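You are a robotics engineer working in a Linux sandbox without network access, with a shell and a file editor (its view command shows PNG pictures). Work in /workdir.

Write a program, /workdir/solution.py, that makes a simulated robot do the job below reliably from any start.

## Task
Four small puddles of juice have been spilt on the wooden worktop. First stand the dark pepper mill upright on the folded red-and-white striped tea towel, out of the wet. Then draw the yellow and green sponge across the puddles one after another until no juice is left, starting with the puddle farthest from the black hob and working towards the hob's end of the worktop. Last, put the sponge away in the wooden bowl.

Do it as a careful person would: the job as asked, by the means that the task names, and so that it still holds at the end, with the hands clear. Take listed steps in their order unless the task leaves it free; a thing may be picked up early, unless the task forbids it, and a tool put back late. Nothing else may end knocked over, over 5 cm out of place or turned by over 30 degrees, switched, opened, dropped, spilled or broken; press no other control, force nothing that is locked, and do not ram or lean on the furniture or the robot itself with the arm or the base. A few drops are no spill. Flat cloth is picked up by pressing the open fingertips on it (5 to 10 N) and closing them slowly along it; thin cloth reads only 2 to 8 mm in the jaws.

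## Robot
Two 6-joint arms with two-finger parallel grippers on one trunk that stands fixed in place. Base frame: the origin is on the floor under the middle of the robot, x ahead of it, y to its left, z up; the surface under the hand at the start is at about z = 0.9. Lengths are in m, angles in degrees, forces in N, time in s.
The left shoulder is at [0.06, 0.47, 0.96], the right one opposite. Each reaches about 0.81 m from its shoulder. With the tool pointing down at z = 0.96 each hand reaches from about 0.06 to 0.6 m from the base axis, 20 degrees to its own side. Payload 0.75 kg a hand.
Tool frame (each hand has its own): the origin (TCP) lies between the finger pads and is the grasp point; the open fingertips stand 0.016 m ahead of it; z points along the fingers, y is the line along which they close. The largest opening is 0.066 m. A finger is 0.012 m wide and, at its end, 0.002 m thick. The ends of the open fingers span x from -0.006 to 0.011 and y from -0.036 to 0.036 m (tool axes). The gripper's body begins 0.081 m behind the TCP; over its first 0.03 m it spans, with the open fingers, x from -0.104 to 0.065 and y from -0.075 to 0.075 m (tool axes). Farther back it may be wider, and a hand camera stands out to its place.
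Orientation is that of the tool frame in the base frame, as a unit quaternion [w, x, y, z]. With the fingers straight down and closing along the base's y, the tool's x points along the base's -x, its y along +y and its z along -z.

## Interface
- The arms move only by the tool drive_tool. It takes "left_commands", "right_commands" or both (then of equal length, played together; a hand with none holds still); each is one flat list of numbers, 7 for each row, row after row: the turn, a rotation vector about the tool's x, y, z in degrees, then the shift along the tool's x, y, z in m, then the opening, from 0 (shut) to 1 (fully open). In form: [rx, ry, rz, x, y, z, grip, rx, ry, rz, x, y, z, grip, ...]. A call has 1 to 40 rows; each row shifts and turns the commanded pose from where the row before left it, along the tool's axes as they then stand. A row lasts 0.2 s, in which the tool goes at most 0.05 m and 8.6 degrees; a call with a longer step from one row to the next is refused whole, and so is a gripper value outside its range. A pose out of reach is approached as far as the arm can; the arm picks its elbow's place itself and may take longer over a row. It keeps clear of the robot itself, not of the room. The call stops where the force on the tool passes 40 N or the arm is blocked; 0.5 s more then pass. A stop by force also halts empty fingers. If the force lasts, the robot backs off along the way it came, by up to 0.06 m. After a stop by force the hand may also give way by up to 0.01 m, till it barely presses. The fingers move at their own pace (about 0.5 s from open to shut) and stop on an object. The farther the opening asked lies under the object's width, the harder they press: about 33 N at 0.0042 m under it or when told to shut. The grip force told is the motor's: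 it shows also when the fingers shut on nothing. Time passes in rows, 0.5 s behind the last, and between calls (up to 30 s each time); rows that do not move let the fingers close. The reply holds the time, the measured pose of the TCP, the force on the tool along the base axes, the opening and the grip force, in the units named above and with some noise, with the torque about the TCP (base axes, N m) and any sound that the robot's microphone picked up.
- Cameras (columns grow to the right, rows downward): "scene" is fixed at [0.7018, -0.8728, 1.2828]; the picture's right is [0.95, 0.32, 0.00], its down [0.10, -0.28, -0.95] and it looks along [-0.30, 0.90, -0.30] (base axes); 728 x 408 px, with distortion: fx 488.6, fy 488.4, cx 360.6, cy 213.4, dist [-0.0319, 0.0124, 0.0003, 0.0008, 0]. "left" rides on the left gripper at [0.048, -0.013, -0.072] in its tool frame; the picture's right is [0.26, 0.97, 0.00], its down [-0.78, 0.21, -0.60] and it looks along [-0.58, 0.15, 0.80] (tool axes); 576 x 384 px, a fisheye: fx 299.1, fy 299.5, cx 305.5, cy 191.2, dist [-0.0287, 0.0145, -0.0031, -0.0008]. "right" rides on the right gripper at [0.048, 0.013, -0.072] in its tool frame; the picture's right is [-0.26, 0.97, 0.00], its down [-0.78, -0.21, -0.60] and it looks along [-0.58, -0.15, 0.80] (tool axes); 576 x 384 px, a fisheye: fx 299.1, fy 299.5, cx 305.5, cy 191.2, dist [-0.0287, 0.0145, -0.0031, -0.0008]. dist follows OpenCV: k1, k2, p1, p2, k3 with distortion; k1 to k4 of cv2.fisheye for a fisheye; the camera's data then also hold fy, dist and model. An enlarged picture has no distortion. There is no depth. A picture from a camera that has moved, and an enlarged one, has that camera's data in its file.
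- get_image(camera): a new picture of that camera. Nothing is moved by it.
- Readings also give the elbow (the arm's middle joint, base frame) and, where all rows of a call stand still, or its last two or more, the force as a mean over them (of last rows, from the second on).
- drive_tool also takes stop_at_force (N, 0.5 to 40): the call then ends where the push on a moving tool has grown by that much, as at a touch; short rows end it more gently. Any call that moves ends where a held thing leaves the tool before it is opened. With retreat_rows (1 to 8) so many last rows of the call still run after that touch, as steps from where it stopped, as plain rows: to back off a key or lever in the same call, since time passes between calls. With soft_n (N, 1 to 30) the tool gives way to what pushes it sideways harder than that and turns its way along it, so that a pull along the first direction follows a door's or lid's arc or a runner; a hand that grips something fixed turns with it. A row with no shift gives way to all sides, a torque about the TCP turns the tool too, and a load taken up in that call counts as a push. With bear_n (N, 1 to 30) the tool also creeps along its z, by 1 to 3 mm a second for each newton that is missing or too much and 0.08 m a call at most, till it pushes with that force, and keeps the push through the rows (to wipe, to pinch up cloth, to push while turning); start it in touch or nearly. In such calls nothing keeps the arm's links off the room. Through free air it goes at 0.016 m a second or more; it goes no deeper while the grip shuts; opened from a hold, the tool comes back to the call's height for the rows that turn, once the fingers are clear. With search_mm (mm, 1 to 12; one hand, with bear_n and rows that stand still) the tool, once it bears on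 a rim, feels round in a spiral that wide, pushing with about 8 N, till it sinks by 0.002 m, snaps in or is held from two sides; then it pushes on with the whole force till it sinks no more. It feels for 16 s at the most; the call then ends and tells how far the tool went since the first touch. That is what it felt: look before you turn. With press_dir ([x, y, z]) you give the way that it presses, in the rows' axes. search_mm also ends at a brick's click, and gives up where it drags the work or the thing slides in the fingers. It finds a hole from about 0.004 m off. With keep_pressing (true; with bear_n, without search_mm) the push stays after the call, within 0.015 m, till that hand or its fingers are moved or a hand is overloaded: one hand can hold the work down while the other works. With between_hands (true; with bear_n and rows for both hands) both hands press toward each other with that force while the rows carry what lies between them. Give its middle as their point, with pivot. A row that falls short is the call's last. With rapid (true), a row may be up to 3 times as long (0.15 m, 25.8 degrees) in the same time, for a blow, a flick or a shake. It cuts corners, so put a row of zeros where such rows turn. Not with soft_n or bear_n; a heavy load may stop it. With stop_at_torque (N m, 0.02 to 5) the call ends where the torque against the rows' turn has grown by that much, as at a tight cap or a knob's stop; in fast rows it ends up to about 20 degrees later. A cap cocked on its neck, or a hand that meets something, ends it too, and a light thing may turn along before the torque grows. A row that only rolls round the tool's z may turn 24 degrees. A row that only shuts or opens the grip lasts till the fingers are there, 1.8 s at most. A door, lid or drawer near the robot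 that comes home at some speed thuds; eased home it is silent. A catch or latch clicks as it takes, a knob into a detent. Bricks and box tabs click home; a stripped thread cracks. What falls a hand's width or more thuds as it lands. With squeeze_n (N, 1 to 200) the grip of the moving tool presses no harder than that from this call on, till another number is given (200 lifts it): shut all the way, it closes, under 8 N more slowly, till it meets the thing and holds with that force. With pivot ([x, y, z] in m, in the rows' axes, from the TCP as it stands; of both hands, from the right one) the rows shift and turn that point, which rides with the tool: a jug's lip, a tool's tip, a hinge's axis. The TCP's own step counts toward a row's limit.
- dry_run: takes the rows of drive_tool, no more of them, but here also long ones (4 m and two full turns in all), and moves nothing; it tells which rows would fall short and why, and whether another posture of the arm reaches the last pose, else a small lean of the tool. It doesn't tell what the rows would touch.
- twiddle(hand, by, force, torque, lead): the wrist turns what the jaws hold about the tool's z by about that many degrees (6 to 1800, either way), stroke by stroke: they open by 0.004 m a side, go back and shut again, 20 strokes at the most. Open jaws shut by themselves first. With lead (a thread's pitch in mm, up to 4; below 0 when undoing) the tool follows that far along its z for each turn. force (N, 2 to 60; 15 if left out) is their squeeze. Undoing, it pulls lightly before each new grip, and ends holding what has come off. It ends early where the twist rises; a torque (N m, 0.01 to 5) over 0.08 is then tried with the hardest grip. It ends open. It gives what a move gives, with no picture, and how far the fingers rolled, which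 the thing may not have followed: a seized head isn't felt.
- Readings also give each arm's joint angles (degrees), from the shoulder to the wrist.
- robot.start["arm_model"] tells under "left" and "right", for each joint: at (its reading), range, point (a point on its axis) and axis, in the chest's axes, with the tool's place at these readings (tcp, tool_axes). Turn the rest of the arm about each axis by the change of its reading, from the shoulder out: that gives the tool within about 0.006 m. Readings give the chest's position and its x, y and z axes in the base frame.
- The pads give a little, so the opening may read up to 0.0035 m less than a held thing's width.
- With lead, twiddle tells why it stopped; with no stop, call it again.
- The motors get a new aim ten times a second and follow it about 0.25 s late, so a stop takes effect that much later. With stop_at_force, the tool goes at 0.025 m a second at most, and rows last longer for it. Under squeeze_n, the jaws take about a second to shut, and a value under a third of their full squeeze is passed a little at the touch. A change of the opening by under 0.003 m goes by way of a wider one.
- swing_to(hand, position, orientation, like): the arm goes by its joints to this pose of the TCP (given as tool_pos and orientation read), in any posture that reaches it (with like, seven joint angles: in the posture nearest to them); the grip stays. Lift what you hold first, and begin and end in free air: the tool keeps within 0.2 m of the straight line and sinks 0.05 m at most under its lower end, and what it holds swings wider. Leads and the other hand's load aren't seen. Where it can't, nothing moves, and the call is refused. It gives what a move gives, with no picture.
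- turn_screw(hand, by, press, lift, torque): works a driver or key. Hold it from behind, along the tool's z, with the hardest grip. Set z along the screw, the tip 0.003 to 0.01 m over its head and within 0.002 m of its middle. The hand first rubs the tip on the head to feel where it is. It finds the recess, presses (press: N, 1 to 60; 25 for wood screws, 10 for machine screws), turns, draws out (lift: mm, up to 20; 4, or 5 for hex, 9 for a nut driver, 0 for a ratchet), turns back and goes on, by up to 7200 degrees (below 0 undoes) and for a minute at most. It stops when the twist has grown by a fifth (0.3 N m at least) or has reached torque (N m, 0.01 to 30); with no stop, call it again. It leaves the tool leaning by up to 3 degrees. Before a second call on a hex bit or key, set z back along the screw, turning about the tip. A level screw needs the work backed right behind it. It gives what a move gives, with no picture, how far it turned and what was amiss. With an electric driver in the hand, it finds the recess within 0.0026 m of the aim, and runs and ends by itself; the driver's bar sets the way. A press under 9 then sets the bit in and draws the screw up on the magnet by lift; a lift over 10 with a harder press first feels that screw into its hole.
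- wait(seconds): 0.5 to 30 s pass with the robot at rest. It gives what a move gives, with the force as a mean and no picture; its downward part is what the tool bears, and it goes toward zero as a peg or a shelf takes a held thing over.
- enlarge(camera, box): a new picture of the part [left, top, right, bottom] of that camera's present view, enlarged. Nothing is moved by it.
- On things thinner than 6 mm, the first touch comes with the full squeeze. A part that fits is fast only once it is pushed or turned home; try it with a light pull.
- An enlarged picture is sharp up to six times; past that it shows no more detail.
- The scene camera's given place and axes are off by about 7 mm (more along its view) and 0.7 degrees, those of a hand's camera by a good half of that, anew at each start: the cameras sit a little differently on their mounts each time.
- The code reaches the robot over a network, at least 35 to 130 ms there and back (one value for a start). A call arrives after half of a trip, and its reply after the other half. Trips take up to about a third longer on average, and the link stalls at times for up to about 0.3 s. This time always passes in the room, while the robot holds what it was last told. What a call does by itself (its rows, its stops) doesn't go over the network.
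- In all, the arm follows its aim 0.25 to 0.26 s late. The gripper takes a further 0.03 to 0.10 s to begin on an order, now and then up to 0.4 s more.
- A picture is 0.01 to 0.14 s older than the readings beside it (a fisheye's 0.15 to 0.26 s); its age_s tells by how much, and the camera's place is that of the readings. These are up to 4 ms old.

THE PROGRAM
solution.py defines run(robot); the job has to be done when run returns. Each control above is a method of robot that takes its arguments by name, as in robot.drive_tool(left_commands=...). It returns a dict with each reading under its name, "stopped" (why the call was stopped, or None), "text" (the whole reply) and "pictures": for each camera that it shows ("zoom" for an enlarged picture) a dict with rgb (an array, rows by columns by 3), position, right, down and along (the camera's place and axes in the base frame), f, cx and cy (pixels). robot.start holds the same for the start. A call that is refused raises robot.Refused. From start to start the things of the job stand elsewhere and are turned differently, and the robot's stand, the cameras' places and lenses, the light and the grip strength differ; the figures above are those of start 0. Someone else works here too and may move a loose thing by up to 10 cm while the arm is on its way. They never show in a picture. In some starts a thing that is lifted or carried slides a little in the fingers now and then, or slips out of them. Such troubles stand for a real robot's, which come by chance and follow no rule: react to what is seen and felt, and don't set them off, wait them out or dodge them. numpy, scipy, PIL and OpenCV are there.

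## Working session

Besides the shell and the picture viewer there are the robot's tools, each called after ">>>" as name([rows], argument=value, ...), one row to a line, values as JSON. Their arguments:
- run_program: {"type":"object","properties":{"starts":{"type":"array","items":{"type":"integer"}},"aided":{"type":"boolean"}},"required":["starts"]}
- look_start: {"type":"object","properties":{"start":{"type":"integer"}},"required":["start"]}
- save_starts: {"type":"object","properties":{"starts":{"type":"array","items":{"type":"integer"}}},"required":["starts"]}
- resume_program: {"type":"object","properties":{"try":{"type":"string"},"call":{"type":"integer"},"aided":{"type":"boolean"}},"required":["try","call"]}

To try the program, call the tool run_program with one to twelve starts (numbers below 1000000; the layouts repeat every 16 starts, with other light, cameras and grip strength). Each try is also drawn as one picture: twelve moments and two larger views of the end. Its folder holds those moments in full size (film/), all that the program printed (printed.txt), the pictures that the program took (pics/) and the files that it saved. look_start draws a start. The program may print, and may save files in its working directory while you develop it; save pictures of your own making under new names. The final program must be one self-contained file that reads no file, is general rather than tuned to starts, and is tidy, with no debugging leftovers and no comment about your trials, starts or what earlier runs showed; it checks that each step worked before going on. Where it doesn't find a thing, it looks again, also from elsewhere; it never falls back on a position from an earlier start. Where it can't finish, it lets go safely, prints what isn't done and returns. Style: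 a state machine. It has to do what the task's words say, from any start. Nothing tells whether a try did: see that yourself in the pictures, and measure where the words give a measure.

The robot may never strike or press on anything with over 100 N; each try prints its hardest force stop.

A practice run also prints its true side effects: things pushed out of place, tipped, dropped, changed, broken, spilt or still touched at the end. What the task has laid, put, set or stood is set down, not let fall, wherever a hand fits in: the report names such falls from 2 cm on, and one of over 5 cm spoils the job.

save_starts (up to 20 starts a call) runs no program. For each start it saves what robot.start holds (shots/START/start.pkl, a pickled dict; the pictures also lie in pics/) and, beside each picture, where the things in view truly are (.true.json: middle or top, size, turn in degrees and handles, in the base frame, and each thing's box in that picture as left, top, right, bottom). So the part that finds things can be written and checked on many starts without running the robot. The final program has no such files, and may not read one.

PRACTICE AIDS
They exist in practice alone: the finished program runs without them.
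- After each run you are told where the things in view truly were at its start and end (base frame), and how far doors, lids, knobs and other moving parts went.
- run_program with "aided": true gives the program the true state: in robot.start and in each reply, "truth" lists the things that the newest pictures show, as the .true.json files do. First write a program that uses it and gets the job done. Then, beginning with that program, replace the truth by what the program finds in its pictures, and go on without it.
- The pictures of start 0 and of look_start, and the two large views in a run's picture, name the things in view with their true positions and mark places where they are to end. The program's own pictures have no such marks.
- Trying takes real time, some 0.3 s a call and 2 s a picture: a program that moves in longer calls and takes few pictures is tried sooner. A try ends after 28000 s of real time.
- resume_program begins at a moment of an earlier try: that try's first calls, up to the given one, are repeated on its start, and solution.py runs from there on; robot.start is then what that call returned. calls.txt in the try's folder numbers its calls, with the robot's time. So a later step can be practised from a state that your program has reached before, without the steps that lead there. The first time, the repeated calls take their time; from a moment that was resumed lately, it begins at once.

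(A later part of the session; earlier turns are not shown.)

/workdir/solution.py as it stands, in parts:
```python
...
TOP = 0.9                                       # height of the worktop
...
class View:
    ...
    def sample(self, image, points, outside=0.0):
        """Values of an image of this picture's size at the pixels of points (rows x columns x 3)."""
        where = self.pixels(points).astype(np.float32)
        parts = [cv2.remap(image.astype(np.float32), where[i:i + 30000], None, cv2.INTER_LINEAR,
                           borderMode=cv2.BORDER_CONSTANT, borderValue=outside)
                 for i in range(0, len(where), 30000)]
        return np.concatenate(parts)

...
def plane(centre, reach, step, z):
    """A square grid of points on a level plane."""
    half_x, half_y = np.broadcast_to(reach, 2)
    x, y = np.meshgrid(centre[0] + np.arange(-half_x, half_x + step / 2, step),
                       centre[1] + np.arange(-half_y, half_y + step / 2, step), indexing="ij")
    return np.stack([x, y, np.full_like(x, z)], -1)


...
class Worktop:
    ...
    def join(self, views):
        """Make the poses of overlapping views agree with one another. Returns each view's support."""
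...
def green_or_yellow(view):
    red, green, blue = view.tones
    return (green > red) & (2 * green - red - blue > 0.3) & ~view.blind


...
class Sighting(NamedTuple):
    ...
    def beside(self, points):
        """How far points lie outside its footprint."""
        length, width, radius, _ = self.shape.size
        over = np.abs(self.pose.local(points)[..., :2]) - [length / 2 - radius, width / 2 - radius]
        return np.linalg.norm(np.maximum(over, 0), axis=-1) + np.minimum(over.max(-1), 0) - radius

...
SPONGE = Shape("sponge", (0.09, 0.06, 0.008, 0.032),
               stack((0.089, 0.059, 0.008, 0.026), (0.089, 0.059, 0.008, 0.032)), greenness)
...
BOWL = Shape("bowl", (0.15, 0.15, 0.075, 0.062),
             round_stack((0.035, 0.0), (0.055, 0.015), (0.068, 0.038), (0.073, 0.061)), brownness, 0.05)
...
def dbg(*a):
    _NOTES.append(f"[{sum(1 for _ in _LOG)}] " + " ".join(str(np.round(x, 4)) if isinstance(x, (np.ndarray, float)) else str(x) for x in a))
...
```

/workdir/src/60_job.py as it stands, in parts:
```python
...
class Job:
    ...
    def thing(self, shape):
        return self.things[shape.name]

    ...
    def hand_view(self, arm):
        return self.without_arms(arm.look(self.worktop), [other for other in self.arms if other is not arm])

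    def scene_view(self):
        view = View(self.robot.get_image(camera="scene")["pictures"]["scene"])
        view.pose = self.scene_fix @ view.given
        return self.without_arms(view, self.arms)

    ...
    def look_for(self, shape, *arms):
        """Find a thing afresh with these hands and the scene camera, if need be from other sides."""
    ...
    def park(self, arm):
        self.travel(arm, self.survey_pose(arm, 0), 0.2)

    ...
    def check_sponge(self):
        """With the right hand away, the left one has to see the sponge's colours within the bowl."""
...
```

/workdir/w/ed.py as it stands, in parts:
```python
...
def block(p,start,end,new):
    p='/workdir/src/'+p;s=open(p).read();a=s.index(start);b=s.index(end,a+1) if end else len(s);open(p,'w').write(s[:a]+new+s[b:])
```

```bash
cd /workdir; cat src/60_job*; cat w/build.sh; cat w/dev_tail.py; cat w/brief.sh; cat w/ed.py; cat w/binj.sh; cat w/inject.py
```

```text
# ---------------------------------------------------------------- the job

class Job:
    """The state machine. Each state does one step, checks it and returns the next state."""

    SURVEY = [((0.26, 0.52, 1.17), 0, 8), ((0.30, 0.37, 1.16), 0, 3), ((0.38, 0.22, 1.13), -15, 12),
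              ((0.38, 0.05, 1.08), -25, 24), ((0.33, -0.03, 1.08), -70, 35)]    # for the left hand
    PUDDLES = 4
    STROKES = 5         # over one puddle
    RETRIES = 7         # after one and the same setback
    PATIENCE = 24       # visits to one state

    def __init__(self, robot):
        self.robot = robot
        self.arms = self.left, self.right = Arm(robot, "left"), Arm(robot, "right")
        self.worktop = Worktop()
        self.scene_fix = None       # from the scene camera's given pose to its true one
        self.things = {}            # the last sighting of each, by name
        self.puddles = None         # those still to wipe, in their order
        self.remnant = None         # what a stroke has left of the first
        self.strokes = 0            # over it so far
        self.shoves = 0             # since the sponge was last gripped
        self.juice_stayed = False
        self.plan = None
        self.mill_done = self.sponge_done = False
        self.visits, self.setbacks = Counter(), Counter()

    def run(self):
        state = self.choose
        while state:
            self.visits[state] += state != self.choose
            if self.visits[state] > self.PATIENCE or max(self.setbacks.values(), default=0) > self.RETRIES:
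                state = self.give_up
            dbg("==", state.__name__)
            try:
                state = state()
            except (Setback, self.robot.Refused) as setback:
                if str(setback) not in self.setbacks:
                    print(f"{state.__name__}: {setback}")
                dbg("SETBACK", setback)
                self.setbacks[str(setback)] += 1
                state = None if state == self.give_up else self.recover
        self.report()

    def report(self):
        undone = [text for done, text in ((self.mill_done, "the pepper mill is not on the towel"),
                                          (self.puddles == [] and not self.juice_stayed, "not all juice is wiped up"),
                                          (self.sponge_done, "the sponge is not in the bowl")) if not done]
        print("Not done: " + "; ".join(undone) + "." if undone else "Done.")

    # -- seeing

    def thing(self, shape):
        return self.things[shape.name]

    def obstacles(self, *but):
        skipped = [shape.name for shape in (*but, self.left.held, self.right.held) if shape]
        return [thing for name, thing in self.things.items() if name not in skipped]

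    def level_at(self, point):
        return TOP + TOWEL.height * (self.thing(TOWEL).beside(point) < 0)

    def without_arms(self, view, arms):
        for arm in arms:
            points, radii = arm.body(arm.pose)
            view.hide(points, radii + 0.014)
        return view

    def hand_view(self, arm):
        return self.without_arms(arm.look(self.worktop), [other for other in self.arms if other is not arm])

    def scene_view(self):
        view = View(self.robot.get_image(camera="scene")["pictures"]["scene"])
        view.pose = self.scene_fix @ view.given
        return self.without_arms(view, self.arms)

    def close_up(self, camera, view, point, radius):
        """An enlarged picture of the worktop about a point, without the things in front of it."""
        zoom = View(self.robot.enlarge(camera=camera, box=view.box(point, radius))["pictures"]["zoom"])
        zoom.pose = view.pose @ view.given.inverse() @ zoom.given
        for thing in self.obstacles() + [arm.carried() for arm in self.arms if arm.held]:
            zoom.cover(thing.envelope(0.006))
        return zoom

    def sight(self, shape, views, reach=0.16):
        """Find a thing near where it was last seen. Returns how far off it is, or None."""
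        last = self.thing(shape)

        def search(form):
            found = find(form, views, last.p, reach, last.p[2])
            if found and shape is not TOWEL and self.level_at(found.p) != found.p[2]:
                found = find(form, views, found.p, 0.06, self.level_at(found.p))
            return found

        found = search(shape)
        if shape is SPONGE and not (found and found.quality > 0.6):
            for other in filter(None, map(search, TUMBLED_SPONGES)):
                if other.quality > (found.quality + 0.25 * (found.shape is SPONGE) if found else 0.45):
                    found = other
        if not found:
            return None
        twist = wrapped(found.yaw - last.yaw, 180)
        self.things[shape.name] = found._replace(yaw=last.yaw + twist)
        return span(found.p, last.p) + abs(twist) / 1000 * (shape is SPONGE)

    def look_for(self, shape, *arms):
        """Find a thing afresh with these hands and the scene camera, if need be from other sides."""
        views = []
        for swing, reach in ((0, 0.16), (20, 0.25), (-20, 0.5)):
            for arm in arms:
                self.travel(arm, vantage(arm, self.thing(shape).p, swing * arm.side))
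                views.append(self.hand_view(arm))
            shift = self.sight(shape, views + [self.scene_view()], reach)
            if shift is not None:
                return shift
        raise Setback(f"the {shape.name} is not to be seen")

    def seen_in_place(self, arm, shape, tolerance):
        """Look from where the hand is. Returns whether the thing still is where the plan has it."""
        shift = self.sight(shape, [self.hand_view(arm)])
        if shift is None or shift > tolerance:
            self.back_off(arm)
        if shift is None:
            self.look_for(shape, arm)
        return shift is not None and shift <= tolerance

    def mill_has_slid(self):
        arm = self.left
        drop = mill_drop(arm.snap(), arm.carried())
        if abs(drop) > 0.004:
            arm.hold = arm.pose.inverse() @ (arm.pose @ arm.hold).shifted(-drop * UP)
        return drop > 0.004

    # -- moving

    def travel(self, arm, pose, speed=0.16):
        if max(np.divide(arm.true(arm.aim).apart(pose), (0.002, 1))) > 1:
            arm.move(*arm.route(pose, self.obstacles()), speed=speed, pause=2)

    def survey_pose(self, arm, index, shift=0.0):
        (x, y, z), heading, tilt = self.SURVEY[index]
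        return Pose.aimed((x + shift, arm.side * y, z + shift), arm.side * heading, tilt)

    def park(self, arm):
        self.travel(arm, self.survey_pose(arm, 0), 0.2)

    def back_off(self, arm):
        """Draw the empty hand out along its fingers from what is between or under them."""
        pose = arm.true(arm.aim)
        if pose.p[2] < TOP + 0.13:
            arm.move(pose.shifted(-0.075 * pose.R[:, 2]), speed=0.06)

    def leave_sponge(self):
        """Open the jaws, rise just clear and sway. The sponge has to stay put; else they go back and work it loose."""
        arm = self.right
        rest = arm.true(arm.aim)

        def swayed(side):
            arm.move(rest.shifted(0.032 * UP + 0.01 * side * rest.R[:, 1]), speed=0.04, pause=3)
            return arm.snap()

        arm.let_go()
        for twist in (6, -6, 10, -10, 14, -14):
            arm.move(rest.drawn_back(0, 0.028), speed=0.04)
            views = [swayed(1)]
            for side in (-1, 1):
                views.append(swayed(side))
                if sponge_stayed(views[-2:], rest.p):
                    return
            pressed = Pose.aimed(rest.p - 0.005 * UP, rest.heading + twist, rest.tilt)
            arm.move(rest.drawn_back(0, 0.028), rest, pressed, rest, speed=0.04)
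        arm.take(self.thing(SPONGE), SPONGE_SQUEEZE, 0.01)
        raise Setback("the sponge sticks in the open fingers")

    def lay_sponge_back(self):
        """Lay the sponge down where it was taken from."""
        arm = self.right
        self.travel(arm, self.plan.drawn_back(0.005, 0.025), 0.1)
        arm.move(self.plan.drawn_back(0, 0.005), speed=0.04)
        self.things[SPONGE.name] = arm.carried()._replace(p=at_height(arm.carried().p, TOP))
        self.leave_sponge()
        self.back_off(arm)

    def wiping_reach(self):
        return max([span(puddle.mean(0), self.right.chain.shoulder) + 0.025 for puddle in self.puddles], default=0.6)

    # -- states

    def choose(self):
        if self.puddles is None:
            return self.survey
        if not self.mill_done:
            return self.carry_mill if self.left.held else self.approach_mill
        if self.sponge_done:
            return self.inspect
        if not self.right.held:
            return self.approach_sponge
        return self.wipe if self.puddles else self.stow_sponge

    def survey(self):
        """Look over the worktop with both hands, calibrate them on its grain and find everything."""
        shift = (0.0, -0.03, 0.02)[(self.visits[self.survey] - 1) % 3]
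        for arm in self.arms:
            self.park(arm)
        scene, views = View(self.robot.get_image(camera="scene")["pictures"]["scene"]), {}
        for arm in self.arms:
            views[arm] = []
            for index in range(len(self.SURVEY)):
                arm.move(self.survey_pose(arm, index, shift), pause=2)
                views[arm].append(arm.snap())
            self.park(arm)
        self.worktop = Worktop()
        if not calibrate(self.arms, self.worktop, views, [scene]):
            raise Setback("the pictures of the worktop do not fit together")
        self.scene_fix = scene.pose @ scene.given.inverse()
        views = views[self.left] + views[self.right]
        for shape in (MILL, TOWEL, SPONGE, BOWL):
            found = find(shape, views + [scene])
            if not found:
                raise Setback(f"the {shape.name} is not to be seen")
            self.things[shape.name] = found
        puddles, hob = find_puddles(views, self.obstacles())[:self.PUDDLES], find_hob(views)
        if len(puddles) < self.PUDDLES or hob is None:
            raise Setback("the puddles or the hob are not to be seen")
        self.puddles = sorted(puddles, key=lambda puddle: -span(puddle.mean(0), hob))
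        return self.choose

    def approach_mill(self):
        self.park(self.right)
        self.plan = plan_mill_grip(self.left, self.thing(MILL), self.obstacles(MILL))
        self.travel(self.left, self.left.eased(self.plan.drawn_back(0.125, 0.085)))
        return self.grip_mill if self.seen_in_place(self.left, MILL, 0.015) else self.approach_mill

    def grip_mill(self):
        arm = self.left

        def grip():
            return Pose(at_height(self.thing(MILL).p, self.plan.p[2]), self.plan.R)

        arm.move(grip().drawn_back(0.062, 0.025), speed=0.08, pause=2)
        if not self.seen_in_place(arm, MILL, 0.009 + 0.001 * self.visits[self.grip_mill]):
            return self.approach_mill
        arm.move(grip().drawn_back(0.042, 0.012), speed=0.05)
        arm.settle(grip().drawn_back(0.042, 0.012))
        arm.move(grip(), speed=0.04, pause=1)
        dbg("at", (arm.pose.p - grip().p) * 1000)
        if not arm.take(self.thing(MILL), 200, 0.15) or arm.gap < 0.05:
            arm.let_go()
            raise Setback("the grip missed the pepper mill")
        dbg(peek(self, arm, "pepper mill"))
        return self.carry_mill

    def carry_mill(self):
        """Take the mill over the towel in short steps, and make up for each slide in the fingers as it is seen."""
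        arm = self.left
        self.plan = plan_mill_place(arm, self.thing(TOWEL), self.obstacles(TOWEL))
        last = self.plan.drawn_back(0, 0.024)
        first = Pose(at_height(arm.carried().p, last.p[2]), arm.carried().pose.R)
        for share in np.linspace(0, 1, int(span(first.p, last.p) / 0.025) + 2):
            for _ in range(3):
                arm.move(arm.holding(first.toward(last, share)), speed=0.06)
                dbg(peek(self, arm, "pepper mill"))
                if not self.mill_has_slid():
                    break
        moved = self.look_for(TOWEL, self.right) > 0.02
        return self.carry_mill if self.mill_has_slid() or moved else self.place_mill

    def place_mill(self):
        arm = self.left
        if not arm.set_down(arm.holding(self.plan)):
            raise Setback("the pepper mill did not touch down")
        dbg(peek(self, arm, "pepper mill"))
        self.things[MILL.name] = Sighting(MILL, self.plan.p, 0.0)
        arm.let_go()
        arm.move(arm.true(arm.aim).drawn_back(0.05, 0.025), speed=0.05)
        arm.move(arm.eased(Pose.aimed(arm.pose.drawn_back(0.02, 0.1).p, arm.pose.heading, 25)), pause=2)
        return self.check_mill

    def check_mill(self):
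        views = [self.hand_view(self.left), self.hand_view(self.right), self.scene_view()]
        self.sight(TOWEL, views)
        if self.sight(MILL, views) is None:
            self.look_for(MILL, *self.arms)
        self.mill_done = self.thing(TOWEL).beside(self.thing(MILL).p) < -0.04
        return self.choose

    def approach_sponge(self):
        """Plan a grip, or a shove if the sponge lies badly for one, and look at it from near by."""
        sponge, things = self.thing(SPONGE), self.obstacles(SPONGE)
        risk, first = plan_sponge_grip(self.right, sponge, things, self.wiping_reach())
        arm, last = self.right, None
        if risk > min(0.9 + 0.08 * self.shoves, WORST_RISK):
            juice = [puddle.mean(0) for puddle in self.puddles]
            shove = plan_shove(self.arms, self.right, sponge, things, juice, self.wiping_reach())
            if not shove and risk > WORST_RISK:
                self.look_for(SPONGE, *self.arms)
                raise Setback("the sponge is out of reach")
            arm, first, last = shove or (arm, first, last)
        dbg("plan", risk, arm.name, first.p, first.heading, first.tilt, last and (last.p.round(3), last.heading))
        self.plan = arm, sponge.pose.inverse() @ first, last
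        self.park(self.left if arm is self.right else self.right)
        self.travel(arm, arm.eased(Pose.aimed(at_height(first.drawn_back(0.08, 0).p, TOP + 0.135),
                                              first.heading, min(first.tilt, 38))))
        if not self.seen_in_place(arm, SPONGE, 0.012):
            return self.approach_sponge
        return self.shove_sponge if last else self.grip_sponge

    def shove_sponge(self):
        arm, hold, last = self.plan
        arm.move((self.thing(SPONGE).pose @ hold).drawn_back(0.045, 0.04), speed=0.08, pause=2)
        if not self.seen_in_place(arm, SPONGE, 0.012):
            return self.approach_sponge
        first = self.thing(SPONGE).pose @ hold
        deeper = -0.0015 * min(self.shoves, 2) * UP
        self.shoves += 1
        arm.set_grip(SHOVING_GAP)
        arm.move(first.drawn_back(0, 0.018), first.shifted(deeper), last.shifted(deeper), last.drawn_back(0, 0.02),
                 speed=0.05)
        foot = last @ hold.inverse()
        self.things[SPONGE.name] = Sighting(SPONGE, at_height(foot.p, TOP), heading_of(foot.R[:, 0]))
        arm.let_go()
        arm.move(arm.eased(Pose.aimed(last.drawn_back(0.08, 0.09).p, last.heading, 38)), pause=2)
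        if self.sight(SPONGE, [self.hand_view(arm)]) is None:
            self.look_for(SPONGE, arm)
        return self.approach_sponge

    def grip_sponge(self):
        arm, hold, _ = self.plan
        arm.move((self.thing(SPONGE).pose @ hold).drawn_back(0.045, 0.05), speed=0.08, pause=2)
        if not self.seen_in_place(arm, SPONGE, 0.01):
            return self.approach_sponge
        way = plan_straddle(arm, self.thing(SPONGE).pose @ hold, self.thing(SPONGE), self.obstacles(SPONGE))
        grip = self.plan = way[-1]
        lags = []
        for pose in way:
            arm.move(pose, speed=0.03)
            lags.append(arm.pose.p[2] - pose.p[2])
        dbg("at", (lags[-1] - lags[1]) * 1000)
        if lags[-1] > lags[1] + min(0.003 + 0.0002 * self.visits[self.grip_sponge], 0.0045):
            self.leave_sponge()
            raise Setback("a finger caught on the sponge's edge")
        if not arm.take(self.thing(SPONGE)._replace(p=(grip @ hold.inverse()).p), SPONGE_SQUEEZE, 0.01):
            raise Setback("the grip missed the sponge")
        gap = arm.gap
        arm.move(grip.drawn_back(0.005, 0.02), speed=0.04)
        dbg(peek(self, arm, "sponge"))
        self.shoves = 0
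        return self.choose if arm.gap > gap - 0.008 else self.regrip_sponge

    def wipe(self):
        """Draw the sponge to and fro across the first puddle, then take it out of the way."""
        arm = self.right
        juice = self.puddles[0] if self.remnant is None else self.remnant
        start, end = plan_stroke(arm, juice, self.puddles[1:], self.obstacles())
        press = -(0.007 if self.strokes % 2 else 0.004) * UP
        self.travel(arm, start.drawn_back(0.005, 0.022), 0.1)
        arm.move(start.shifted(press), end.shifted(press), speed=0.05)
        dbg("pressed", (arm.pose.p - end.p) * 1000, peek(self, arm, "sponge"))
        arm.move(start.shifted(press), start.drawn_back(0.005, 0.025), speed=0.05)
        self.strokes += 1
        self.travel(arm, plan_withdrawal(arm, self.puddles[0], self.obstacles()), 0.1)
        return self.check_puddle

    def check_puddle(self):
        puddle, remains = self.puddles[0], []
        middle = puddle.mean(0)
        for swing in (-8, 10, -20):
            self.travel(self.left, vantage(self.left, middle, swing, 0.23, 0.55))
            views = {"left": self.hand_view(self.left), "scene": self.scene_view()}
            remains = [juice_left(self.close_up(name, view, middle, 0.09), puddle) for name, view in views.items()]
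            dbg("left", [None if part is None else len(part) for part in remains])
            remains = [part for part in remains if part is not None]
            if remains:
                break
        self.remnant = max(remains, key=len, default=puddle)
        dry = len(self.remnant) <= 15 * (self.strokes - 1)
        if not dry and self.strokes < self.STROKES:
            return self.wipe if self.strokes % 2 else self.regrip_sponge
        self.juice_stayed |= not dry
        self.puddles, self.remnant, self.strokes = self.puddles[1:], None, 0
        return self.choose

    def regrip_sponge(self):
        self.lay_sponge_back()
        return self.approach_sponge

    def stow_sponge(self):
        arm = self.right
        self.look_for(BOWL, self.left)
        waiting = plan_release(arm, self.thing(BOWL)).drawn_back(0.15, 0)
        self.travel(arm, waiting, 0.1)
        if self.look_for(BOWL, self.left) > 0.012:
            return self.stow_sponge
        release = plan_release(arm, self.thing(BOWL))
        dbg("release", release.p, release.heading, release.tilt)
        above = Pose(at_height(release.p, TOP + BOWL.height + 0.062), release.R)
        arm.move(above.drawn_back(0.14, 0), above, speed=0.08)
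        arm.move(release, speed=0.04, pause=1)
        dbg(peek(self, arm, "sponge"))
        self.things[SPONGE.name] = arm.carried()
        self.leave_sponge()
        arm.move(release.drawn_back(0.02, 0.07), speed=0.06)
        return self.check_sponge

    def check_sponge(self):
        """With the right hand away, the left one has to see the sponge's colours within the bowl."""
        self.park(self.right)
        self.look_for(BOWL, self.left)
        view, bowl = self.hand_view(self.left), self.thing(BOWL)
        grid = plane(bowl.p, 0.07, 0.002, TOP + 0.055)
        inside = (view.sample(green_or_yellow(view), grid) > 0.5) & (bowl.beside(grid) < -0.005)
        dbg("green", inside.sum() * 4)
        self.sponge_done = inside.sum() * 0.002 ** 2 > 0.3 * SPONGE.size[0] * SPONGE.size[1]
        if not self.sponge_done:
            self.look_for(SPONGE, *self.arms)
        return self.choose

    def inspect(self):
        """See that the pepper mill still stands on the towel."""
        self.travel(self.left, vantage(self.left, self.thing(MILL).p, -20))
        self.check_mill()
        return self.finish if self.mill_done else self.choose

    def finish(self):
        for arm in self.arms:
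            self.park(arm)

    def recover(self):
        """Free the hands that hold nothing, and find out where a lost thing has got to."""
        for arm in self.arms:
            if not (arm.held and arm.gripping):
                lost = arm.held
                if lost:
                    foot = (arm.pose @ arm.hold).p
                    self.things[lost.name] = self.thing(lost)._replace(p=at_height(foot, TOP))
                arm.let_go()
                self.back_off(arm)
                if lost and arm is self.right and not self.puddles:
                    return self.check_sponge
                if lost:
                    self.look_for(lost, arm)
        return self.choose

    def give_up(self):
        """Put down what is held and take the hands away."""
        with suppress(Setback):
            if self.right.held:
                self.lay_sponge_back()
        with suppress(Setback):
            if self.left.held:
                foot = self.left.carried().p
                self.left.set_down(self.left.pose.shifted((self.level_at(foot) - foot[2]) * UP))
        for arm in self.arms:
            with suppress(Setback):
                arm.let_go()
                self.back_off(arm)
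                self.park(arm)


def run(robot):
    Job(robot).run()
#!/bin/bash
# build.sh JOBFILE : development build;  build.sh final : the clean program
cd /workdir
if [ "$1" = final ]; then cat src/[0-9]*.py | grep -v '^ *dbg(' > solution.py
elif [ -z "$1" ]; then cat src/[0-9]*.py w/dev_tail.py > solution.py
else cat src/[0-5]*.py "$1" w/dev_tail.py > solution.py; fi
python3 -m py_compile solution.py

# ---- development harness
import pickle as _pickle, time as _time, traceback as _tb
_LOG = []
_NOTES = []
def dbg(*a):
    _NOTES.append(f"[{sum(1 for _ in _LOG)}] " + " ".join(str(np.round(x, 4)) if isinstance(x, (np.ndarray, float)) else str(x) for x in a))
def _pack(r):
    r = dict(r)
    r["pictures"] = {k: dict(v, rgb=cv2.imencode(".png", v["rgb"])[1]) for k, v in r.get("pictures", {}).items()}
    return r
class _Spy:
    def __init__(self, robot):
        self._r = robot; self.start = robot.start; self.Refused = robot.Refused; self.truth = None
    def __getattr__(self, name):
        def call(**k):
            r = getattr(self._r, name)(**k)
            _LOG.append((name, k, _pack(r)))
            if r.get("truth"): self.truth = {t["name"]: t for t in r["truth"]}
            if r.get("stopped"): dbg("STOPPED", r["stopped"])
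            return r
        return call
_run = run
def run(robot):
    t = _time.process_time()
    try:
        _run(_Spy(robot))
    except Exception:
        dbg(_tb.format_exc()); print("CRASH", _tb.format_exc()[-400:])
    dbg("cpu", _time.process_time() - t)
    _pickle.dump(dict(start=_pack(robot.start), log=_LOG), open("log.pkl", "wb"))
    open("notes.txt", "w").write("\n".join(_NOTES) + "\n")
def peek(job, arm, name):
    if not job.robot.start.get("truth"): return ""
    job.robot.get_image(camera=arm.name)
    t = (job.robot.truth or {}).get(name)
    return t and {k: v for k, v in t.items() if k not in ("box", "name", "size")}, arm.pose.p.round(4), arm.gap, arm.squeeze
#!/bin/bash
# brief.sh RUNPREFIX : compact account of runs
for d in /workdir/runs/$1*; do echo "#### $(basename $d): $(tr '\n' '|' < $d/printed.txt | cut -c1-400)"
python3 - $d <<'P'
import sys,re
out=[]
for l in open(sys.argv[1]+'/notes.txt'):
    m=re.match(r'\[(\d+)\] (.*)',l)
    if not m: out.append(l.strip()[:100]); continue
    c,t=m.groups();w=t.split()
    if not w: continue
    if w[0]=='==':
        if w[1]!='choose': out.append(f'{c}:{w[1].upper()}')
    elif w[0]=='find': out.append(f"{w[1] if w[1] not in('pepper','tea') else w[2]}q{w[-1]}")
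    elif w[0]=='STOPPED':
        if 'left the tool' not in t: out.append('STOP('+t[-70:-38].strip()+')')
    elif w[0]=='at': out.append('dz'+t.strip(']').split()[-1][:4])
    elif w[0]=='took': out.append(f'took{w[1]}/{w[2]}')
    elif w[0]=='left': out.append(t.replace(' ',''))
    elif w[0] in('plan','stroke','overlap','green','cpu'): out.append(w[0]+w[1][:5]+(w[2][0] if w[0]=='plan' else ''))
    elif w[0]=="band": (abs(float(w[2]))>.004 or float(w[1])<1.2) and out.append(f"SLID{float(w[2])*1000:.0f}/{w[1][:3]}")
    elif w[0]=="SETBACK": out.append("!"+t[8:40])
    elif w[0]=="anchor": out.append('ANCHOR-REFUSED')
t=' '.join(out);t=re.sub(r'\d+:WIPE \d+:CHECK_PUDDLE left','W',t);t=re.sub(r'(\d+:APPROACH_SPONGE \d+:RECOVER ){3,}','...LOOP ',t);t=t.replace('APPROACH_','A_').replace('SPONGE','SP').replace('sponge','s').replace('overlap','ov').replace('q0.','.');print(t[:1500])
P
done
def sub(p,a,b):
    p='/workdir/src/'+p;s=open(p).read();assert s.count(a)==1,(p,a,s.count(a));open(p,'w').write(s.replace(a,b))
def block(p,start,end,new):
    p='/workdir/src/'+p;s=open(p).read();a=s.index(start);b=s.index(end,a+1) if end else len(s);open(p,'w').write(s[:a]+new+s[b:])
#!/bin/bash
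cd /workdir; (cat src/[0-9]*.py; echo "MODE = '$1'"; cat w/inject.py w/dev_tail.py) > solution.py; python3 -m py_compile solution.py

# ---- fault injection (development only)
_rng = np.random.default_rng()
_survey, _move = Job.survey, Arm.move
def survey(self):
    nxt = _survey(self)
    if "stale" in MODE:
        for name, t in self.things.items():
            self.things[name] = t._replace(p=t.p + _rng.uniform(0.06, 0.1) * level(_rng.uniform(0, 360)), yaw=t.yaw + _rng.uniform(-20, 20))
            dbg("stale", name, self.things[name].p - t.p)
    global _JOB
    _JOB = self
    return nxt
Job.survey = survey
_JOB = None
_todo = {k: int(_rng.integers(*v)) for k, v in dict(carry_mill=(2, 10), wipe=(1, 12), stow_sponge=(1, 3)).items() if k in MODE}
def move(self, *poses, **k):
    import sys
    f, names = sys._getframe(), set()
    while f: names.add(f.f_code.co_name); f = f.f_back
    for key in list(_todo):
        if key in names and self.held:
            _todo[key] -= 1
            if _todo[key] <= 0 and self.pose.p[2] > TOP + 0.04:
                del _todo[key]
                dbg("SETBACK INJECTED drop", key, self.pose.p)
                for g in (1.0, 1.0, 0.0, 0.0):
                    self.robot.drive_tool(**{self.name + "_commands": [0, 0, 0, 0, 0, 0, g]})
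    return _move(self, *poses, **k)
Arm.move = move
_wipe = Job.wipe
def wipe(self):
    if "tumble" in MODE and not hasattr(self, "tumbled"):
        self.tumbled = True
        arm = self.right
        a = Pose.aimed((0.5, -0.04, TOP + 0.1), 40, 40)
        arm.move(arm.true(arm.aim).drawn_back(0, 0.06), a)
        roll = 62.6583
        b = Pose(a.p - 0.02 * UP, turn(np.radians(roll) * level(40)) @ a.R)
        arm.move(b)
        dbg("SETBACK INJECTED tumble", roll)
        held, arm.held = arm.held, None
        arm.set_grip(OPENING)
        arm.send([arm.command.shifted(-0.1 * b.R[:, 2] + 0.02 * UP)], rapid=True)
        arm.aim = arm.reading
        arm.move(a.drawn_back(0.05, 0.05))
        arm.set_grip(0.0); arm.held = held
        dbg("SETBACK", self.robot.get_image(camera="scene") and self.robot.truth.get("sponge", {}).get("centre"))
    return _wipe(self)
Job.wipe = wipe
_survey2 = Job.survey
def survey2(self):
    nxt = _survey2(self); self.mill_done = "nomill" in MODE
    return nxt
Job.survey = survey2
if "nomill" in MODE: Job.inspect = lambda self: None
```

```bash
cd /workdir/w; cat > /tmp/p.py <<'E'
from ed import *
block('60_job.py','    def check_sponge(self):','        if not self.sponge_done:\n            self.look_for(SPONGE','''    def check_sponge(self):
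        """With the right hand away, the left one or the scene camera has to see the sponge's colours in the bowl."""
        self.park(self.right)
        self.look_for(BOWL, self.left)
        bowl = self.thing(BOWL)
        grid = plane(bowl.p, 0.07, 0.002, TOP + 0.055)
        counts = [np.sum((view.sample(green_or_yellow(view), grid) > 0.5) & (bowl.beside(grid) < -0.005))
                  for view in (self.hand_view(self.left), self.scene_view())]
        dbg("green", "/".join(str(count * 4 // 100) for count in counts))
        self.sponge_done = max(counts) * 0.002 ** 2 > 0.3 * SPONGE.size[0] * SPONGE.size[1]
''')
E
PYTHONPATH=. python3 /tmp/p.py && ./build.sh && grep -n -A16 'def check_sponge' ../solution.py
```

```text
1587:    def check_sponge(self):
1588-        """With the right hand away, the left one or the scene camera has to see the sponge's colours in the bowl."""
1589-        self.park(self.right)
1590-        self.look_for(BOWL, self.left)
1591-        bowl = self.thing(BOWL)
1592-        grid = plane(bowl.p, 0.07, 0.002, TOP + 0.055)
1593-        counts = [np.sum((view.sample(green_or_yellow(view), grid) > 0.5) & (bowl.beside(grid) < -0.005))
1594-                  for view in (self.hand_view(self.left), self.scene_view())]
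1595-        dbg("green", "/".join(str(count * 4 // 100) for count in counts))
1596-        self.sponge_done = max(counts) * 0.002 ** 2 > 0.3 * SPONGE.size[0] * SPONGE.size[1]
1597-        if not self.sponge_done:
1598-            self.look_for(SPONGE, *self.arms)
1599-        return self.choose
1600-
1601-    def inspect(self):
1602-        """See that the pepper mill still stands on the towel."""
1603-        self.travel(self.left, vantage(self.left, self.thing(MILL).p, -20))
```

>>> run_program(starts=[216,217,218,219,220,221,222,223])

```text
start 216: the program ran to its end; ended at 291 s after 158 calls; force stops 0; side effects: none; picture: runs/041_start216/film.png
truly, at the start (base frame, m): pepper mill middle [0.582, 0.122, 0.937], turned -40.0 degrees; folded tea towel middle [0.401, 0.2, 0.908], turned 118.0 degrees; sponge middle [0.622, -0.183, 0.916]; wooden bowl middle [0.575, -0.37, 0.931], turned -173.0 degrees; head of the pepper mill middle [0.582, 0.122, 1.004], turned to 0.0 degrees (shut 0.0, open 360.0)
truly, at the end (base frame, m): pepper mill middle [0.399, 0.199, 0.954], turned -46.0 degrees; folded tea towel middle [0.401, 0.2, 0.908], turned 118.0 degrees; sponge middle [0.575, -0.371, 0.937]; wooden bowl middle [0.575, -0.37, 0.931], turned -173.0 degrees; head of the pepper mill middle [0.399, 0.199, 1.021], turned to 0.0 degrees (shut 0.0, open 360.0); kitchen scale tare button middle [0.534, -0.675, 0.919], slid to -0.0 (shut 0.0, open 0.002)
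truly, parts that move: head of the pepper mill turns from 0 (shut) to 360 (open) degrees: 0 at the start, 0 to 0 on the way, 0 at the end; kitchen scale tare button slides from 0 (shut) to 2 (open) mm: -0 at the start, -0 to -0 on the way, -0 at the end; right double base unit door turns from 0 (shut) to 108 (open) degrees: 0 at the start, 0 to 0 on the way, 0 at the end
Done.

start 217: the program ran to its end; ended at 330 s after 173 calls; force stops 0; side effects: none; picture: runs/041_start217/film.png
truly, at the start (base frame, m): pepper mill middle [0.582, 0.122, 0.937], turned -40.0 degrees; folded tea towel middle [0.409, 0.296, 0.908], turned 23.0 degrees; sponge middle [0.563, -0.11, 0.916]; wooden bowl middle [0.471, -0.399, 0.931], turned -3.0 degrees; head of the pepper mill middle [0.582, 0.122, 1.004], turned to 0.0 degrees (shut 0.0, open 360.0)
truly, at the end (base frame, m): pepper mill middle [0.415, 0.293, 0.954], turned -34.0 degrees; folded tea towel middle [0.409, 0.296, 0.908], turned 23.0 degrees; sponge middle [0.468, -0.388, 0.942]; wooden bowl middle [0.471, -0.399, 0.931], turned -3.0 degrees; head of the pepper mill middle [0.415, 0.293, 1.021], turned to 0.0 degrees (shut 0.0, open 360.0); kitchen scale tare button middle [0.534, -0.675, 0.919], slid to -0.0 (shut 0.0, open 0.002)
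truly, parts that move: head of the pepper mill turns from 0 (shut) to 360 (open) degrees: 0 at the start, 0 to 0 on the way, 0 at the end; kitchen scale tare button slides from 0 (shut) to 2 (open) mm: -0 at the start, -0 to -0 on the way, -0 at the end; right double base unit door turns from 0 (shut) to 108 (open) degrees: 0 at the start, 0 to 0 on the way, 0 at the end
Done.

start 218: the program ran to its end; ended at 307 s after 171 calls; force stops 0; side effects: none; picture: runs/041_start218/film.png
truly, at the start (base frame, m): pepper mill middle [0.582, 0.222, 0.937], turned -40.0 degrees; folded tea towel middle [0.335, 0.4, 0.908], turned -99.0 degrees; sponge middle [0.541, -0.086, 0.916]; wooden bowl middle [0.489, -0.314, 0.931], turned 101.0 degrees
truly, at the end (base frame, m): pepper mill middle [0.341, 0.4, 0.954], turned -29.0 degrees; folded tea towel middle [0.335, 0.4, 0.908], turned -99.0 degrees; sponge middle [0.486, -0.318, 0.939]; wooden bowl middle [0.489, -0.314, 0.931], turned 101.0 degrees; head of the pepper mill middle [0.341, 0.4, 1.021], turned to -0.0 degrees (shut 0.0, open 360.0); kitchen scale tare button middle [0.534, -0.575, 0.919], slid to -0.0 (shut 0.0, open 0.002); ramekin middle [0.57, -0.71, 0.923], turned -90.0 degrees; kitchen scale middle [0.62, -0.52, 0.909], turned -90.0 degrees
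truly, parts that move: kitchen scale tare button slides from 0 (shut) to 2 (open) mm: -0 at the start, -0 to -0 on the way, -0 at the end; head of the pepper mill turns from 0 (shut) to 360 (open) degrees: 0 at the start, 0 to 0 on the way, -0 at the end; right double base unit door turns from 0 (shut) to 108 (open) degrees: 0 at the start, 0 to 0 on the way, 0 at the end
Done.

start 219: the program ran to its end; ended at 300 s after 167 calls; force stops 0; side effects: none; picture: runs/041_start219/film.png
truly, at the start (base frame, m): pepper mill middle [0.582, 0.272, 0.937], turned -40.0 degrees; folded tea towel middle [0.357, 0.408, 0.908], turned -158.0 degrees; sponge middle [0.618, 0.003, 0.916]; wooden bowl middle [0.584, -0.244, 0.931], turned -89.0 degrees; head of the pepper mill middle [0.582, 0.272, 1.004], turned to 0.0 degrees (shut 0.0, open 360.0); kitchen scale tare button middle [0.534, -0.525, 0.919], slid to -0.0 (shut 0.0, open 0.002); top of the pepper mill middle [0.582, 0.272, 0.972], turned -40.0 degrees; tied bunch of rosemary middle [0.659, 0.323, 1.055], turned -89.0 degrees; kitchen scale middle [0.62, -0.47, 0.909], turned -90.0 degrees; ramekin middle [0.57, -0.66, 0.923], turned -90.0 degrees; faceted glass middle [0.672, 0.313, 0.948], turned -40.0 degrees
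truly, at the end (base frame, m): pepper mill middle [0.364, 0.405, 0.954], turned -31.0 degrees; folded tea towel middle [0.357, 0.408, 0.908], turned -158.0 degrees; sponge middle [0.583, -0.246, 0.937]; wooden bowl middle [0.584, -0.244, 0.931], turned -89.0 degrees; head of the pepper mill middle [0.364, 0.405, 1.021], turned to -0.0 degrees (shut 0.0, open 360.0); top of the pepper mill middle [0.364, 0.405, 0.989], turned -31.0 degrees; kitchen scale tare button middle [0.534, -0.525, 0.919], slid to -0.0 (shut 0.0, open 0.002); ramekin middle [0.57, -0.66, 0.923], turned -90.0 degrees; kitchen scale middle [0.62, -0.47, 0.909], turned -90.0 degrees
truly, parts that move: head of the pepper mill turns from 0 (shut) to 360 (open) degrees: 0 at the start, 0 to 0 on the way, -0 at the end; kitchen scale tare button slides from 0 (shut) to 2 (open) mm: -0 at the start, -0 to -0 on the way, -0 at the end; right double base unit door turns from 0 (shut) to 108 (open) degrees: 0 at the start, 0 to 0 on the way, 0 at the end
Done.

start 220: the program ran to its end; ended at 352 s after 183 calls; force stops 0; side effects: none; picture: runs/041_start220/film.png
truly, at the start (base frame, m): pepper mill middle [0.582, 0.222, 0.937], turned -40.0 degrees; folded tea towel middle [0.38, 0.301, 0.908], turned 75.0 degrees; sponge middle [0.63, 0.003, 0.916]; wooden bowl middle [0.564, -0.306, 0.931], turned -41.0 degrees
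truly, at the end (base frame, m): pepper mill middle [0.385, 0.3, 0.954], turned -41.0 degrees; folded tea towel middle [0.38, 0.301, 0.908], turned 75.0 degrees; sponge middle [0.565, -0.306, 0.937]; wooden bowl middle [0.564, -0.306, 0.931], turned -41.0 degrees; head of the pepper mill middle [0.385, 0.3, 1.021], turned to 0.0 degrees (shut 0.0, open 360.0); kitchen scale tare button middle [0.534, -0.575, 0.919], slid to -0.0 (shut 0.0, open 0.002); ramekin middle [0.57, -0.71, 0.923], turned -90.0 degrees
truly, parts that move: kitchen scale tare button slides from 0 (shut) to 2 (open) mm: -0 at the start, -0 to -0 on the way, -0 at the end; head of the pepper mill turns from 0 (shut) to 360 (open) degrees: 0 at the start, 0 to 0 on the way, 0 at the end; right double base unit door turns from 0 (shut) to 108 (open) degrees: 0 at the start, 0 to 0 on the way, 0 at the end
Done.

start 221: the program ran to its end; ended at 556 s after 318 calls; force stops 0; side effects: wooden bowl tipped; wooden bowl was pushed out of place; picture: runs/041_start221/film.png
truly, at the start (base frame, m): pepper mill middle [0.632, 0.272, 0.937], turned -40.0 degrees; folded tea towel middle [0.385, 0.37, 0.908], turned -49.0 degrees; sponge middle [0.617, 0.036, 0.916]; wooden bowl middle [0.635, -0.222, 0.931], turned -81.0 degrees; head of the pepper mill middle [0.632, 0.272, 1.004], turned to 0.0 degrees (shut 0.0, open 360.0); tied bunch of rosemary middle [0.709, 0.323, 1.055], turned -89.0 degrees
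truly, at the end (base frame, m): pepper mill middle [0.387, 0.368, 0.954], turned -38.0 degrees; folded tea towel middle [0.385, 0.37, 0.908], turned -49.0 degrees; sponge middle [0.573, 0.017, 0.916]; wooden bowl middle [0.522, -0.27, 0.948], turned -80.0 degrees; head of the pepper mill middle [0.387, 0.368, 1.021], turned to -0.0 degrees (shut 0.0, open 360.0); kitchen scale tare button middle [0.584, -0.525, 0.919], slid to -0.0 (shut 0.0, open 0.002)
truly, parts that move: head of the pepper mill turns from 0 (shut) to 360 (open) degrees: 0 at the start, 0 to 0 on the way, -0 at the end; kitchen scale tare button slides from 0 (shut) to 2 (open) mm: -0 at the start, -0 to -0 on the way, -0 at the end; right double base unit door turns from 0 (shut) to 108 (open) degrees: 0 at the start, 0 to 0 on the way, 0 at the end; top drawer slides from 0 (shut) to 495 (open) mm: 0 at the start, 0 to 0 on the way, 0 at the end
stow_sponge: the sponge sticks in the open fingers
stow_sponge: the bowl is not to be seen
Not done: the sponge is not in the bowl.

start 222: the program ran to its end; ended at 298 s after 165 calls; force stops 0; side effects: none; picture: runs/041_start222/film.png
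truly, at the start (base frame, m): pepper mill middle [0.582, 0.122, 0.937], turned -40.0 degrees; folded tea towel middle [0.369, 0.316, 0.908], turned -127.0 degrees; sponge middle [0.592, -0.08, 0.916]; wooden bowl middle [0.576, -0.303, 0.931], turned -13.0 degrees; head of the pepper mill middle [0.582, 0.122, 1.004], turned to 0.0 degrees (shut 0.0, open 360.0)
truly, at the end (base frame, m): pepper mill middle [0.374, 0.315, 0.954], turned -33.0 degrees; folded tea towel middle [0.369, 0.316, 0.908], turned -127.0 degrees; sponge middle [0.574, -0.304, 0.937]; wooden bowl middle [0.576, -0.303, 0.931], turned -13.0 degrees; head of the pepper mill middle [0.374, 0.315, 1.021], turned to -0.0 degrees (shut 0.0, open 360.0); kitchen scale tare button middle [0.534, -0.675, 0.919], slid to -0.0 (shut 0.0, open 0.002)
truly, parts that move: head of the pepper mill turns from 0 (shut) to 360 (open) degrees: 0 at the start, 0 to 0 on the way, -0 at the end; kitchen scale tare button slides from 0 (shut) to 2 (open) mm: -0 at the start, -0 to -0 on the way, -0 at the end; right double base unit door turns from 0 (shut) to 108 (open) degrees: 0 at the start, 0 to 0 on the way, 0 at the end
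Done.

start 223: the program ran to its end; ended at 346 s after 193 calls; force stops 0; side effects: none; picture: runs/041_start223/film.png
truly, at the start (base frame, m): pepper mill middle [0.582, 0.122, 0.937], turned -40.0 degrees; folded tea towel middle [0.395, 0.262, 0.908], turned 123.0 degrees; sponge middle [0.571, -0.17, 0.916]; wooden bowl middle [0.485, -0.428, 0.931], turned 175.0 degrees
truly, at the end (base frame, m): pepper mill middle [0.395, 0.259, 0.954], turned -39.0 degrees; folded tea towel middle [0.395, 0.262, 0.908], turned 123.0 degrees; sponge middle [0.485, -0.429, 0.937]; wooden bowl middle [0.485, -0.428, 0.931], turned 175.0 degrees; head of the pepper mill middle [0.395, 0.259, 1.021], turned to -0.0 degrees (shut 0.0, open 360.0); kitchen scale tare button middle [0.534, -0.675, 0.919], slid to -0.0 (shut 0.0, open 0.002)
truly, parts that move: kitchen scale tare button slides from 0 (shut) to 2 (open) mm: -0 at the start, -0 to -0 on the way, -0 at the end; head of the pepper mill turns from 0 (shut) to 360 (open) degrees: 0 at the start, 0 to 0 on the way, -0 at the end; right double base unit door turns from 0 (shut) to 108 (open) degrees: 0 at the start, 0 to 0 on the way, 0 at the end
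Done.
```

```bash
cd /workdir; w/brief.sh 041
```

```text
#### 041_start216: Done.|
2:SURVEY mill.72 towel.58 s.91 bowl.81 27:A_MILL mill.63 30:GRIP_MILL mill.96 dz-0.8 took0.0563/32.9 37:CARRY_MILL towel.69 59:PLACE_MILL 71:CHECK_MILL towel.38 mill.59 74:A_SP plan0.515r s.82 77:GRIP_SP s.86 dz-0.5 took0.0506/5.5 W[0,0] W[0,0] W[0,0] W[0,None] 131:STOW_SP bowl.88 bowl.87 ov0.973 148:CHECK_SP bowl.6 green74/76 153:INSPECT towel.44 mill.55 157:FINISH cpu96.71
#### 041_start217: Done.|
2:SURVEY mill.71 towel.62 s.91 bowl.87 27:A_MILL mill.7 30:GRIP_MILL millq1.0 dz-1.8 took0.0567/26.8 37:CARRY_MILL towel.62 63:PLACE_MILL 75:CHECK_MILL towel.42 mill.66 78:A_SP plan1.570r s.93 81:SHOVE_SP s.9 s.9 91:A_SP plan0.557r s.89 93:GRIP_SP s.89 dz-5.4 took0.0454/6.8 W[0,0] W[0,0] W[0,0] W[0,None] 147:STOW_SP bowl.89 bowl.94 ov0.866 163:CHECK_SP bowl.48 green47/83 168:INSPECT towel.42 mill.75 172:FINISH cpu109.2
#### 041_start218: Done.|
2:SURVEY mill.7 towel.62 s.93 bowl.88 27:A_MILL mill.67 30:GRIP_MILL mill.94 dz-0.3 took0.0551/32.7 37:CARRY_MILL towel.7 69:PLACE_MILL 80:CHECK_MILL towel.45 mill.64 83:A_SP plan0.531r s.93 86:GRIP_SP s.62 dz0.02 took0.0512/5.8 W[0,0] W[0,0] W[0,0] W[0,0] 144:STOW_SP bowl.92 bowl.91 ov0.952 161:CHECK_SP bowl.37 green87/88 166:INSPECT towel.39 mill.67 170:FINISH cpu96.55
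#### 041_start219: Done.|
2:SURVEY mill.71 towel.65 s.94 bowl.76 27:A_MILL mill.63 30:GRIP_MILL mill.89 dz0.47 took0.056/22.1 37:CARRY_MILL towel.66 65:PLACE_MILL 78:CHECK_MILL towel.41 mill.63 81:A_SP plan0.651r s.97 84:GRIP_SP s.98 dz-2.0 took0.0426/6.8 W[0,0] W[0,0] W[0,0] W[0,0] 140:STOW_SP bowl.93 bowl.93 ov0.970 156:CHECK_SP bowl.71 green68/70 161:INSPECT towel.43 mill.7 165:FINISH cpu95.39
#### 041_start220: Done.|
2:SURVEY mill.79 towel.51 s.95 bowl.84 27:A_MILL mill.66 30:GRIP_MILL mill.94 dz-0.0 took0.0554/31.7 36:CARRY_MILL towel.65 60:PLACE_MILL 72:CHECK_MILL towel.42 mill.78 75:A_SP plan2.760r s.98 78:SHOVE_SP s.98 s.98 88:A_SP plan0.368r s.97 90:GRIP_SP s.97 dz-0.3 took0.05/5.9 W[0,0] W[0,0] W[0,0] W[0,0] 144:STOW_SP bowl.95 bowl.85 ov0.586 ov0.623 ov0.989 172:CHECK_SP bowl.73 green64/76 177:INSPECT towel.46 mill.74 181:FINISH cpu112.1
#### 041_start221: stow_sponge: the sponge sticks in the open fingers|stow_sponge: the bowl is not to be seen|Not done: the sponge is not in the bowl.|
2:SURVEY mill.73 towel.61 s.87 bowl.82 27:A_MILL mill.66 30:GRIP_MILL mill.81 dz-1.3 took0.0568/32.8 37:CARRY_MILL towel.61 65:PLACE_MILL 77:CHECK_MILL towel.38 mill.66 80:A_SP plan1.075l s.97 83:SHOVE_SP s.96 s.97 93:A_SP plan0.465r s.95 96:GRIP_SP s.9 dz2.95 took0.0455/5.7 W[0,0] W[0,0] W[0,0] W[0,0] 150:STOW_SP bowl.83 bowl.86 ov1.0 ov1.0 ov0.384 ov0.599 ov0.799 ov0.764 ov0.422 ov0.465 ov0.807 ov0.792 ov0.822 ov0.792 took0.0379/5.0 !the s sticks in the open fi 228:RECOVER 228:STOW_SP bowl.53 bowl.28 bowl.22 bowl.23 !the bowl is not to be seen 241:RECOVER 241:STOW_SP bowl.24 bowl.22 bowl.22 !the bowl is not to be seen 250:RECOVER 250:STOW_SP bowl.26 bowl.23 bowl.22 !the bowl is not to be seen 259:RECOVER 259:STOW_SP bowl.24 bowl.22 bowl.22 !the bowl is not to be seen 268:RECOVER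 268:STOW_SP bowl.27 bowl.23 bowl.22 !the bowl is not to be seen 277:RECOVER 277:STOW_SP bowl.26 bowl.22 bowl.23 !the bowl is not to be seen 286:RECOVER 286:STOW_SP bowl.26 bowl.21 bowl.27 !the bowl is not to be seen 295:RECOVER 295:STOW_SP bowl.24 bowl.23 bowl.22 !the bowl is not to be seen 304:GIVE_UP ov0.939 cpu174.0
#### 041_start222: Done.|
2:SURVEY mill.67 towel.46 s.87 bowl.77 27:A_MILL mill.5 30:GRIP_MILL mill.95 dz-1.1 took0.0567/31.7 36:CARRY_MILL towel.66 66:PLACE_MILL 78:CHECK_MILL towel.42 mill.67 81:A_SP plan0.214r s.96 84:GRIP_SP s.89 dz-0.2 took0.0498/5.9 W[0,0] W[0,0] W[0,0] W[0,0] 138:STOW_SP bowl.66 bowl.71 ov0.990 154:CHECK_SP bowl.6 green67/77 159:INSPECT towel.39 mill.67 163:FINISH cpu96.37
#### 041_start223: Done.|
2:SURVEY mill.76 towel.67 s.92 bowl.87 27:A_MILL mill.64 30:GRIP_MILL mill.99 dz-1.2 took0.0567/33.0 36:CARRY_MILL towel.68 62:PLACE_MILL 74:CHECK_MILL towel.37 mill.7 77:A_SP plan0.0r s.96 80:GRIP_SP s.93 dz2.02 took0.0473/5.8 W[0,0] W[0,0] W[0,0] W[0,None] 134:STOW_SP bowl.9 bowl.97 ov0.759 ov0.762 ov0.785 ov0.798 ov0.856 ov0.874 ov0.993 183:CHECK_SP bowl.68 green72/77 188:INSPECT towel.45 mill.7 192:FINISH cpu100.2
```

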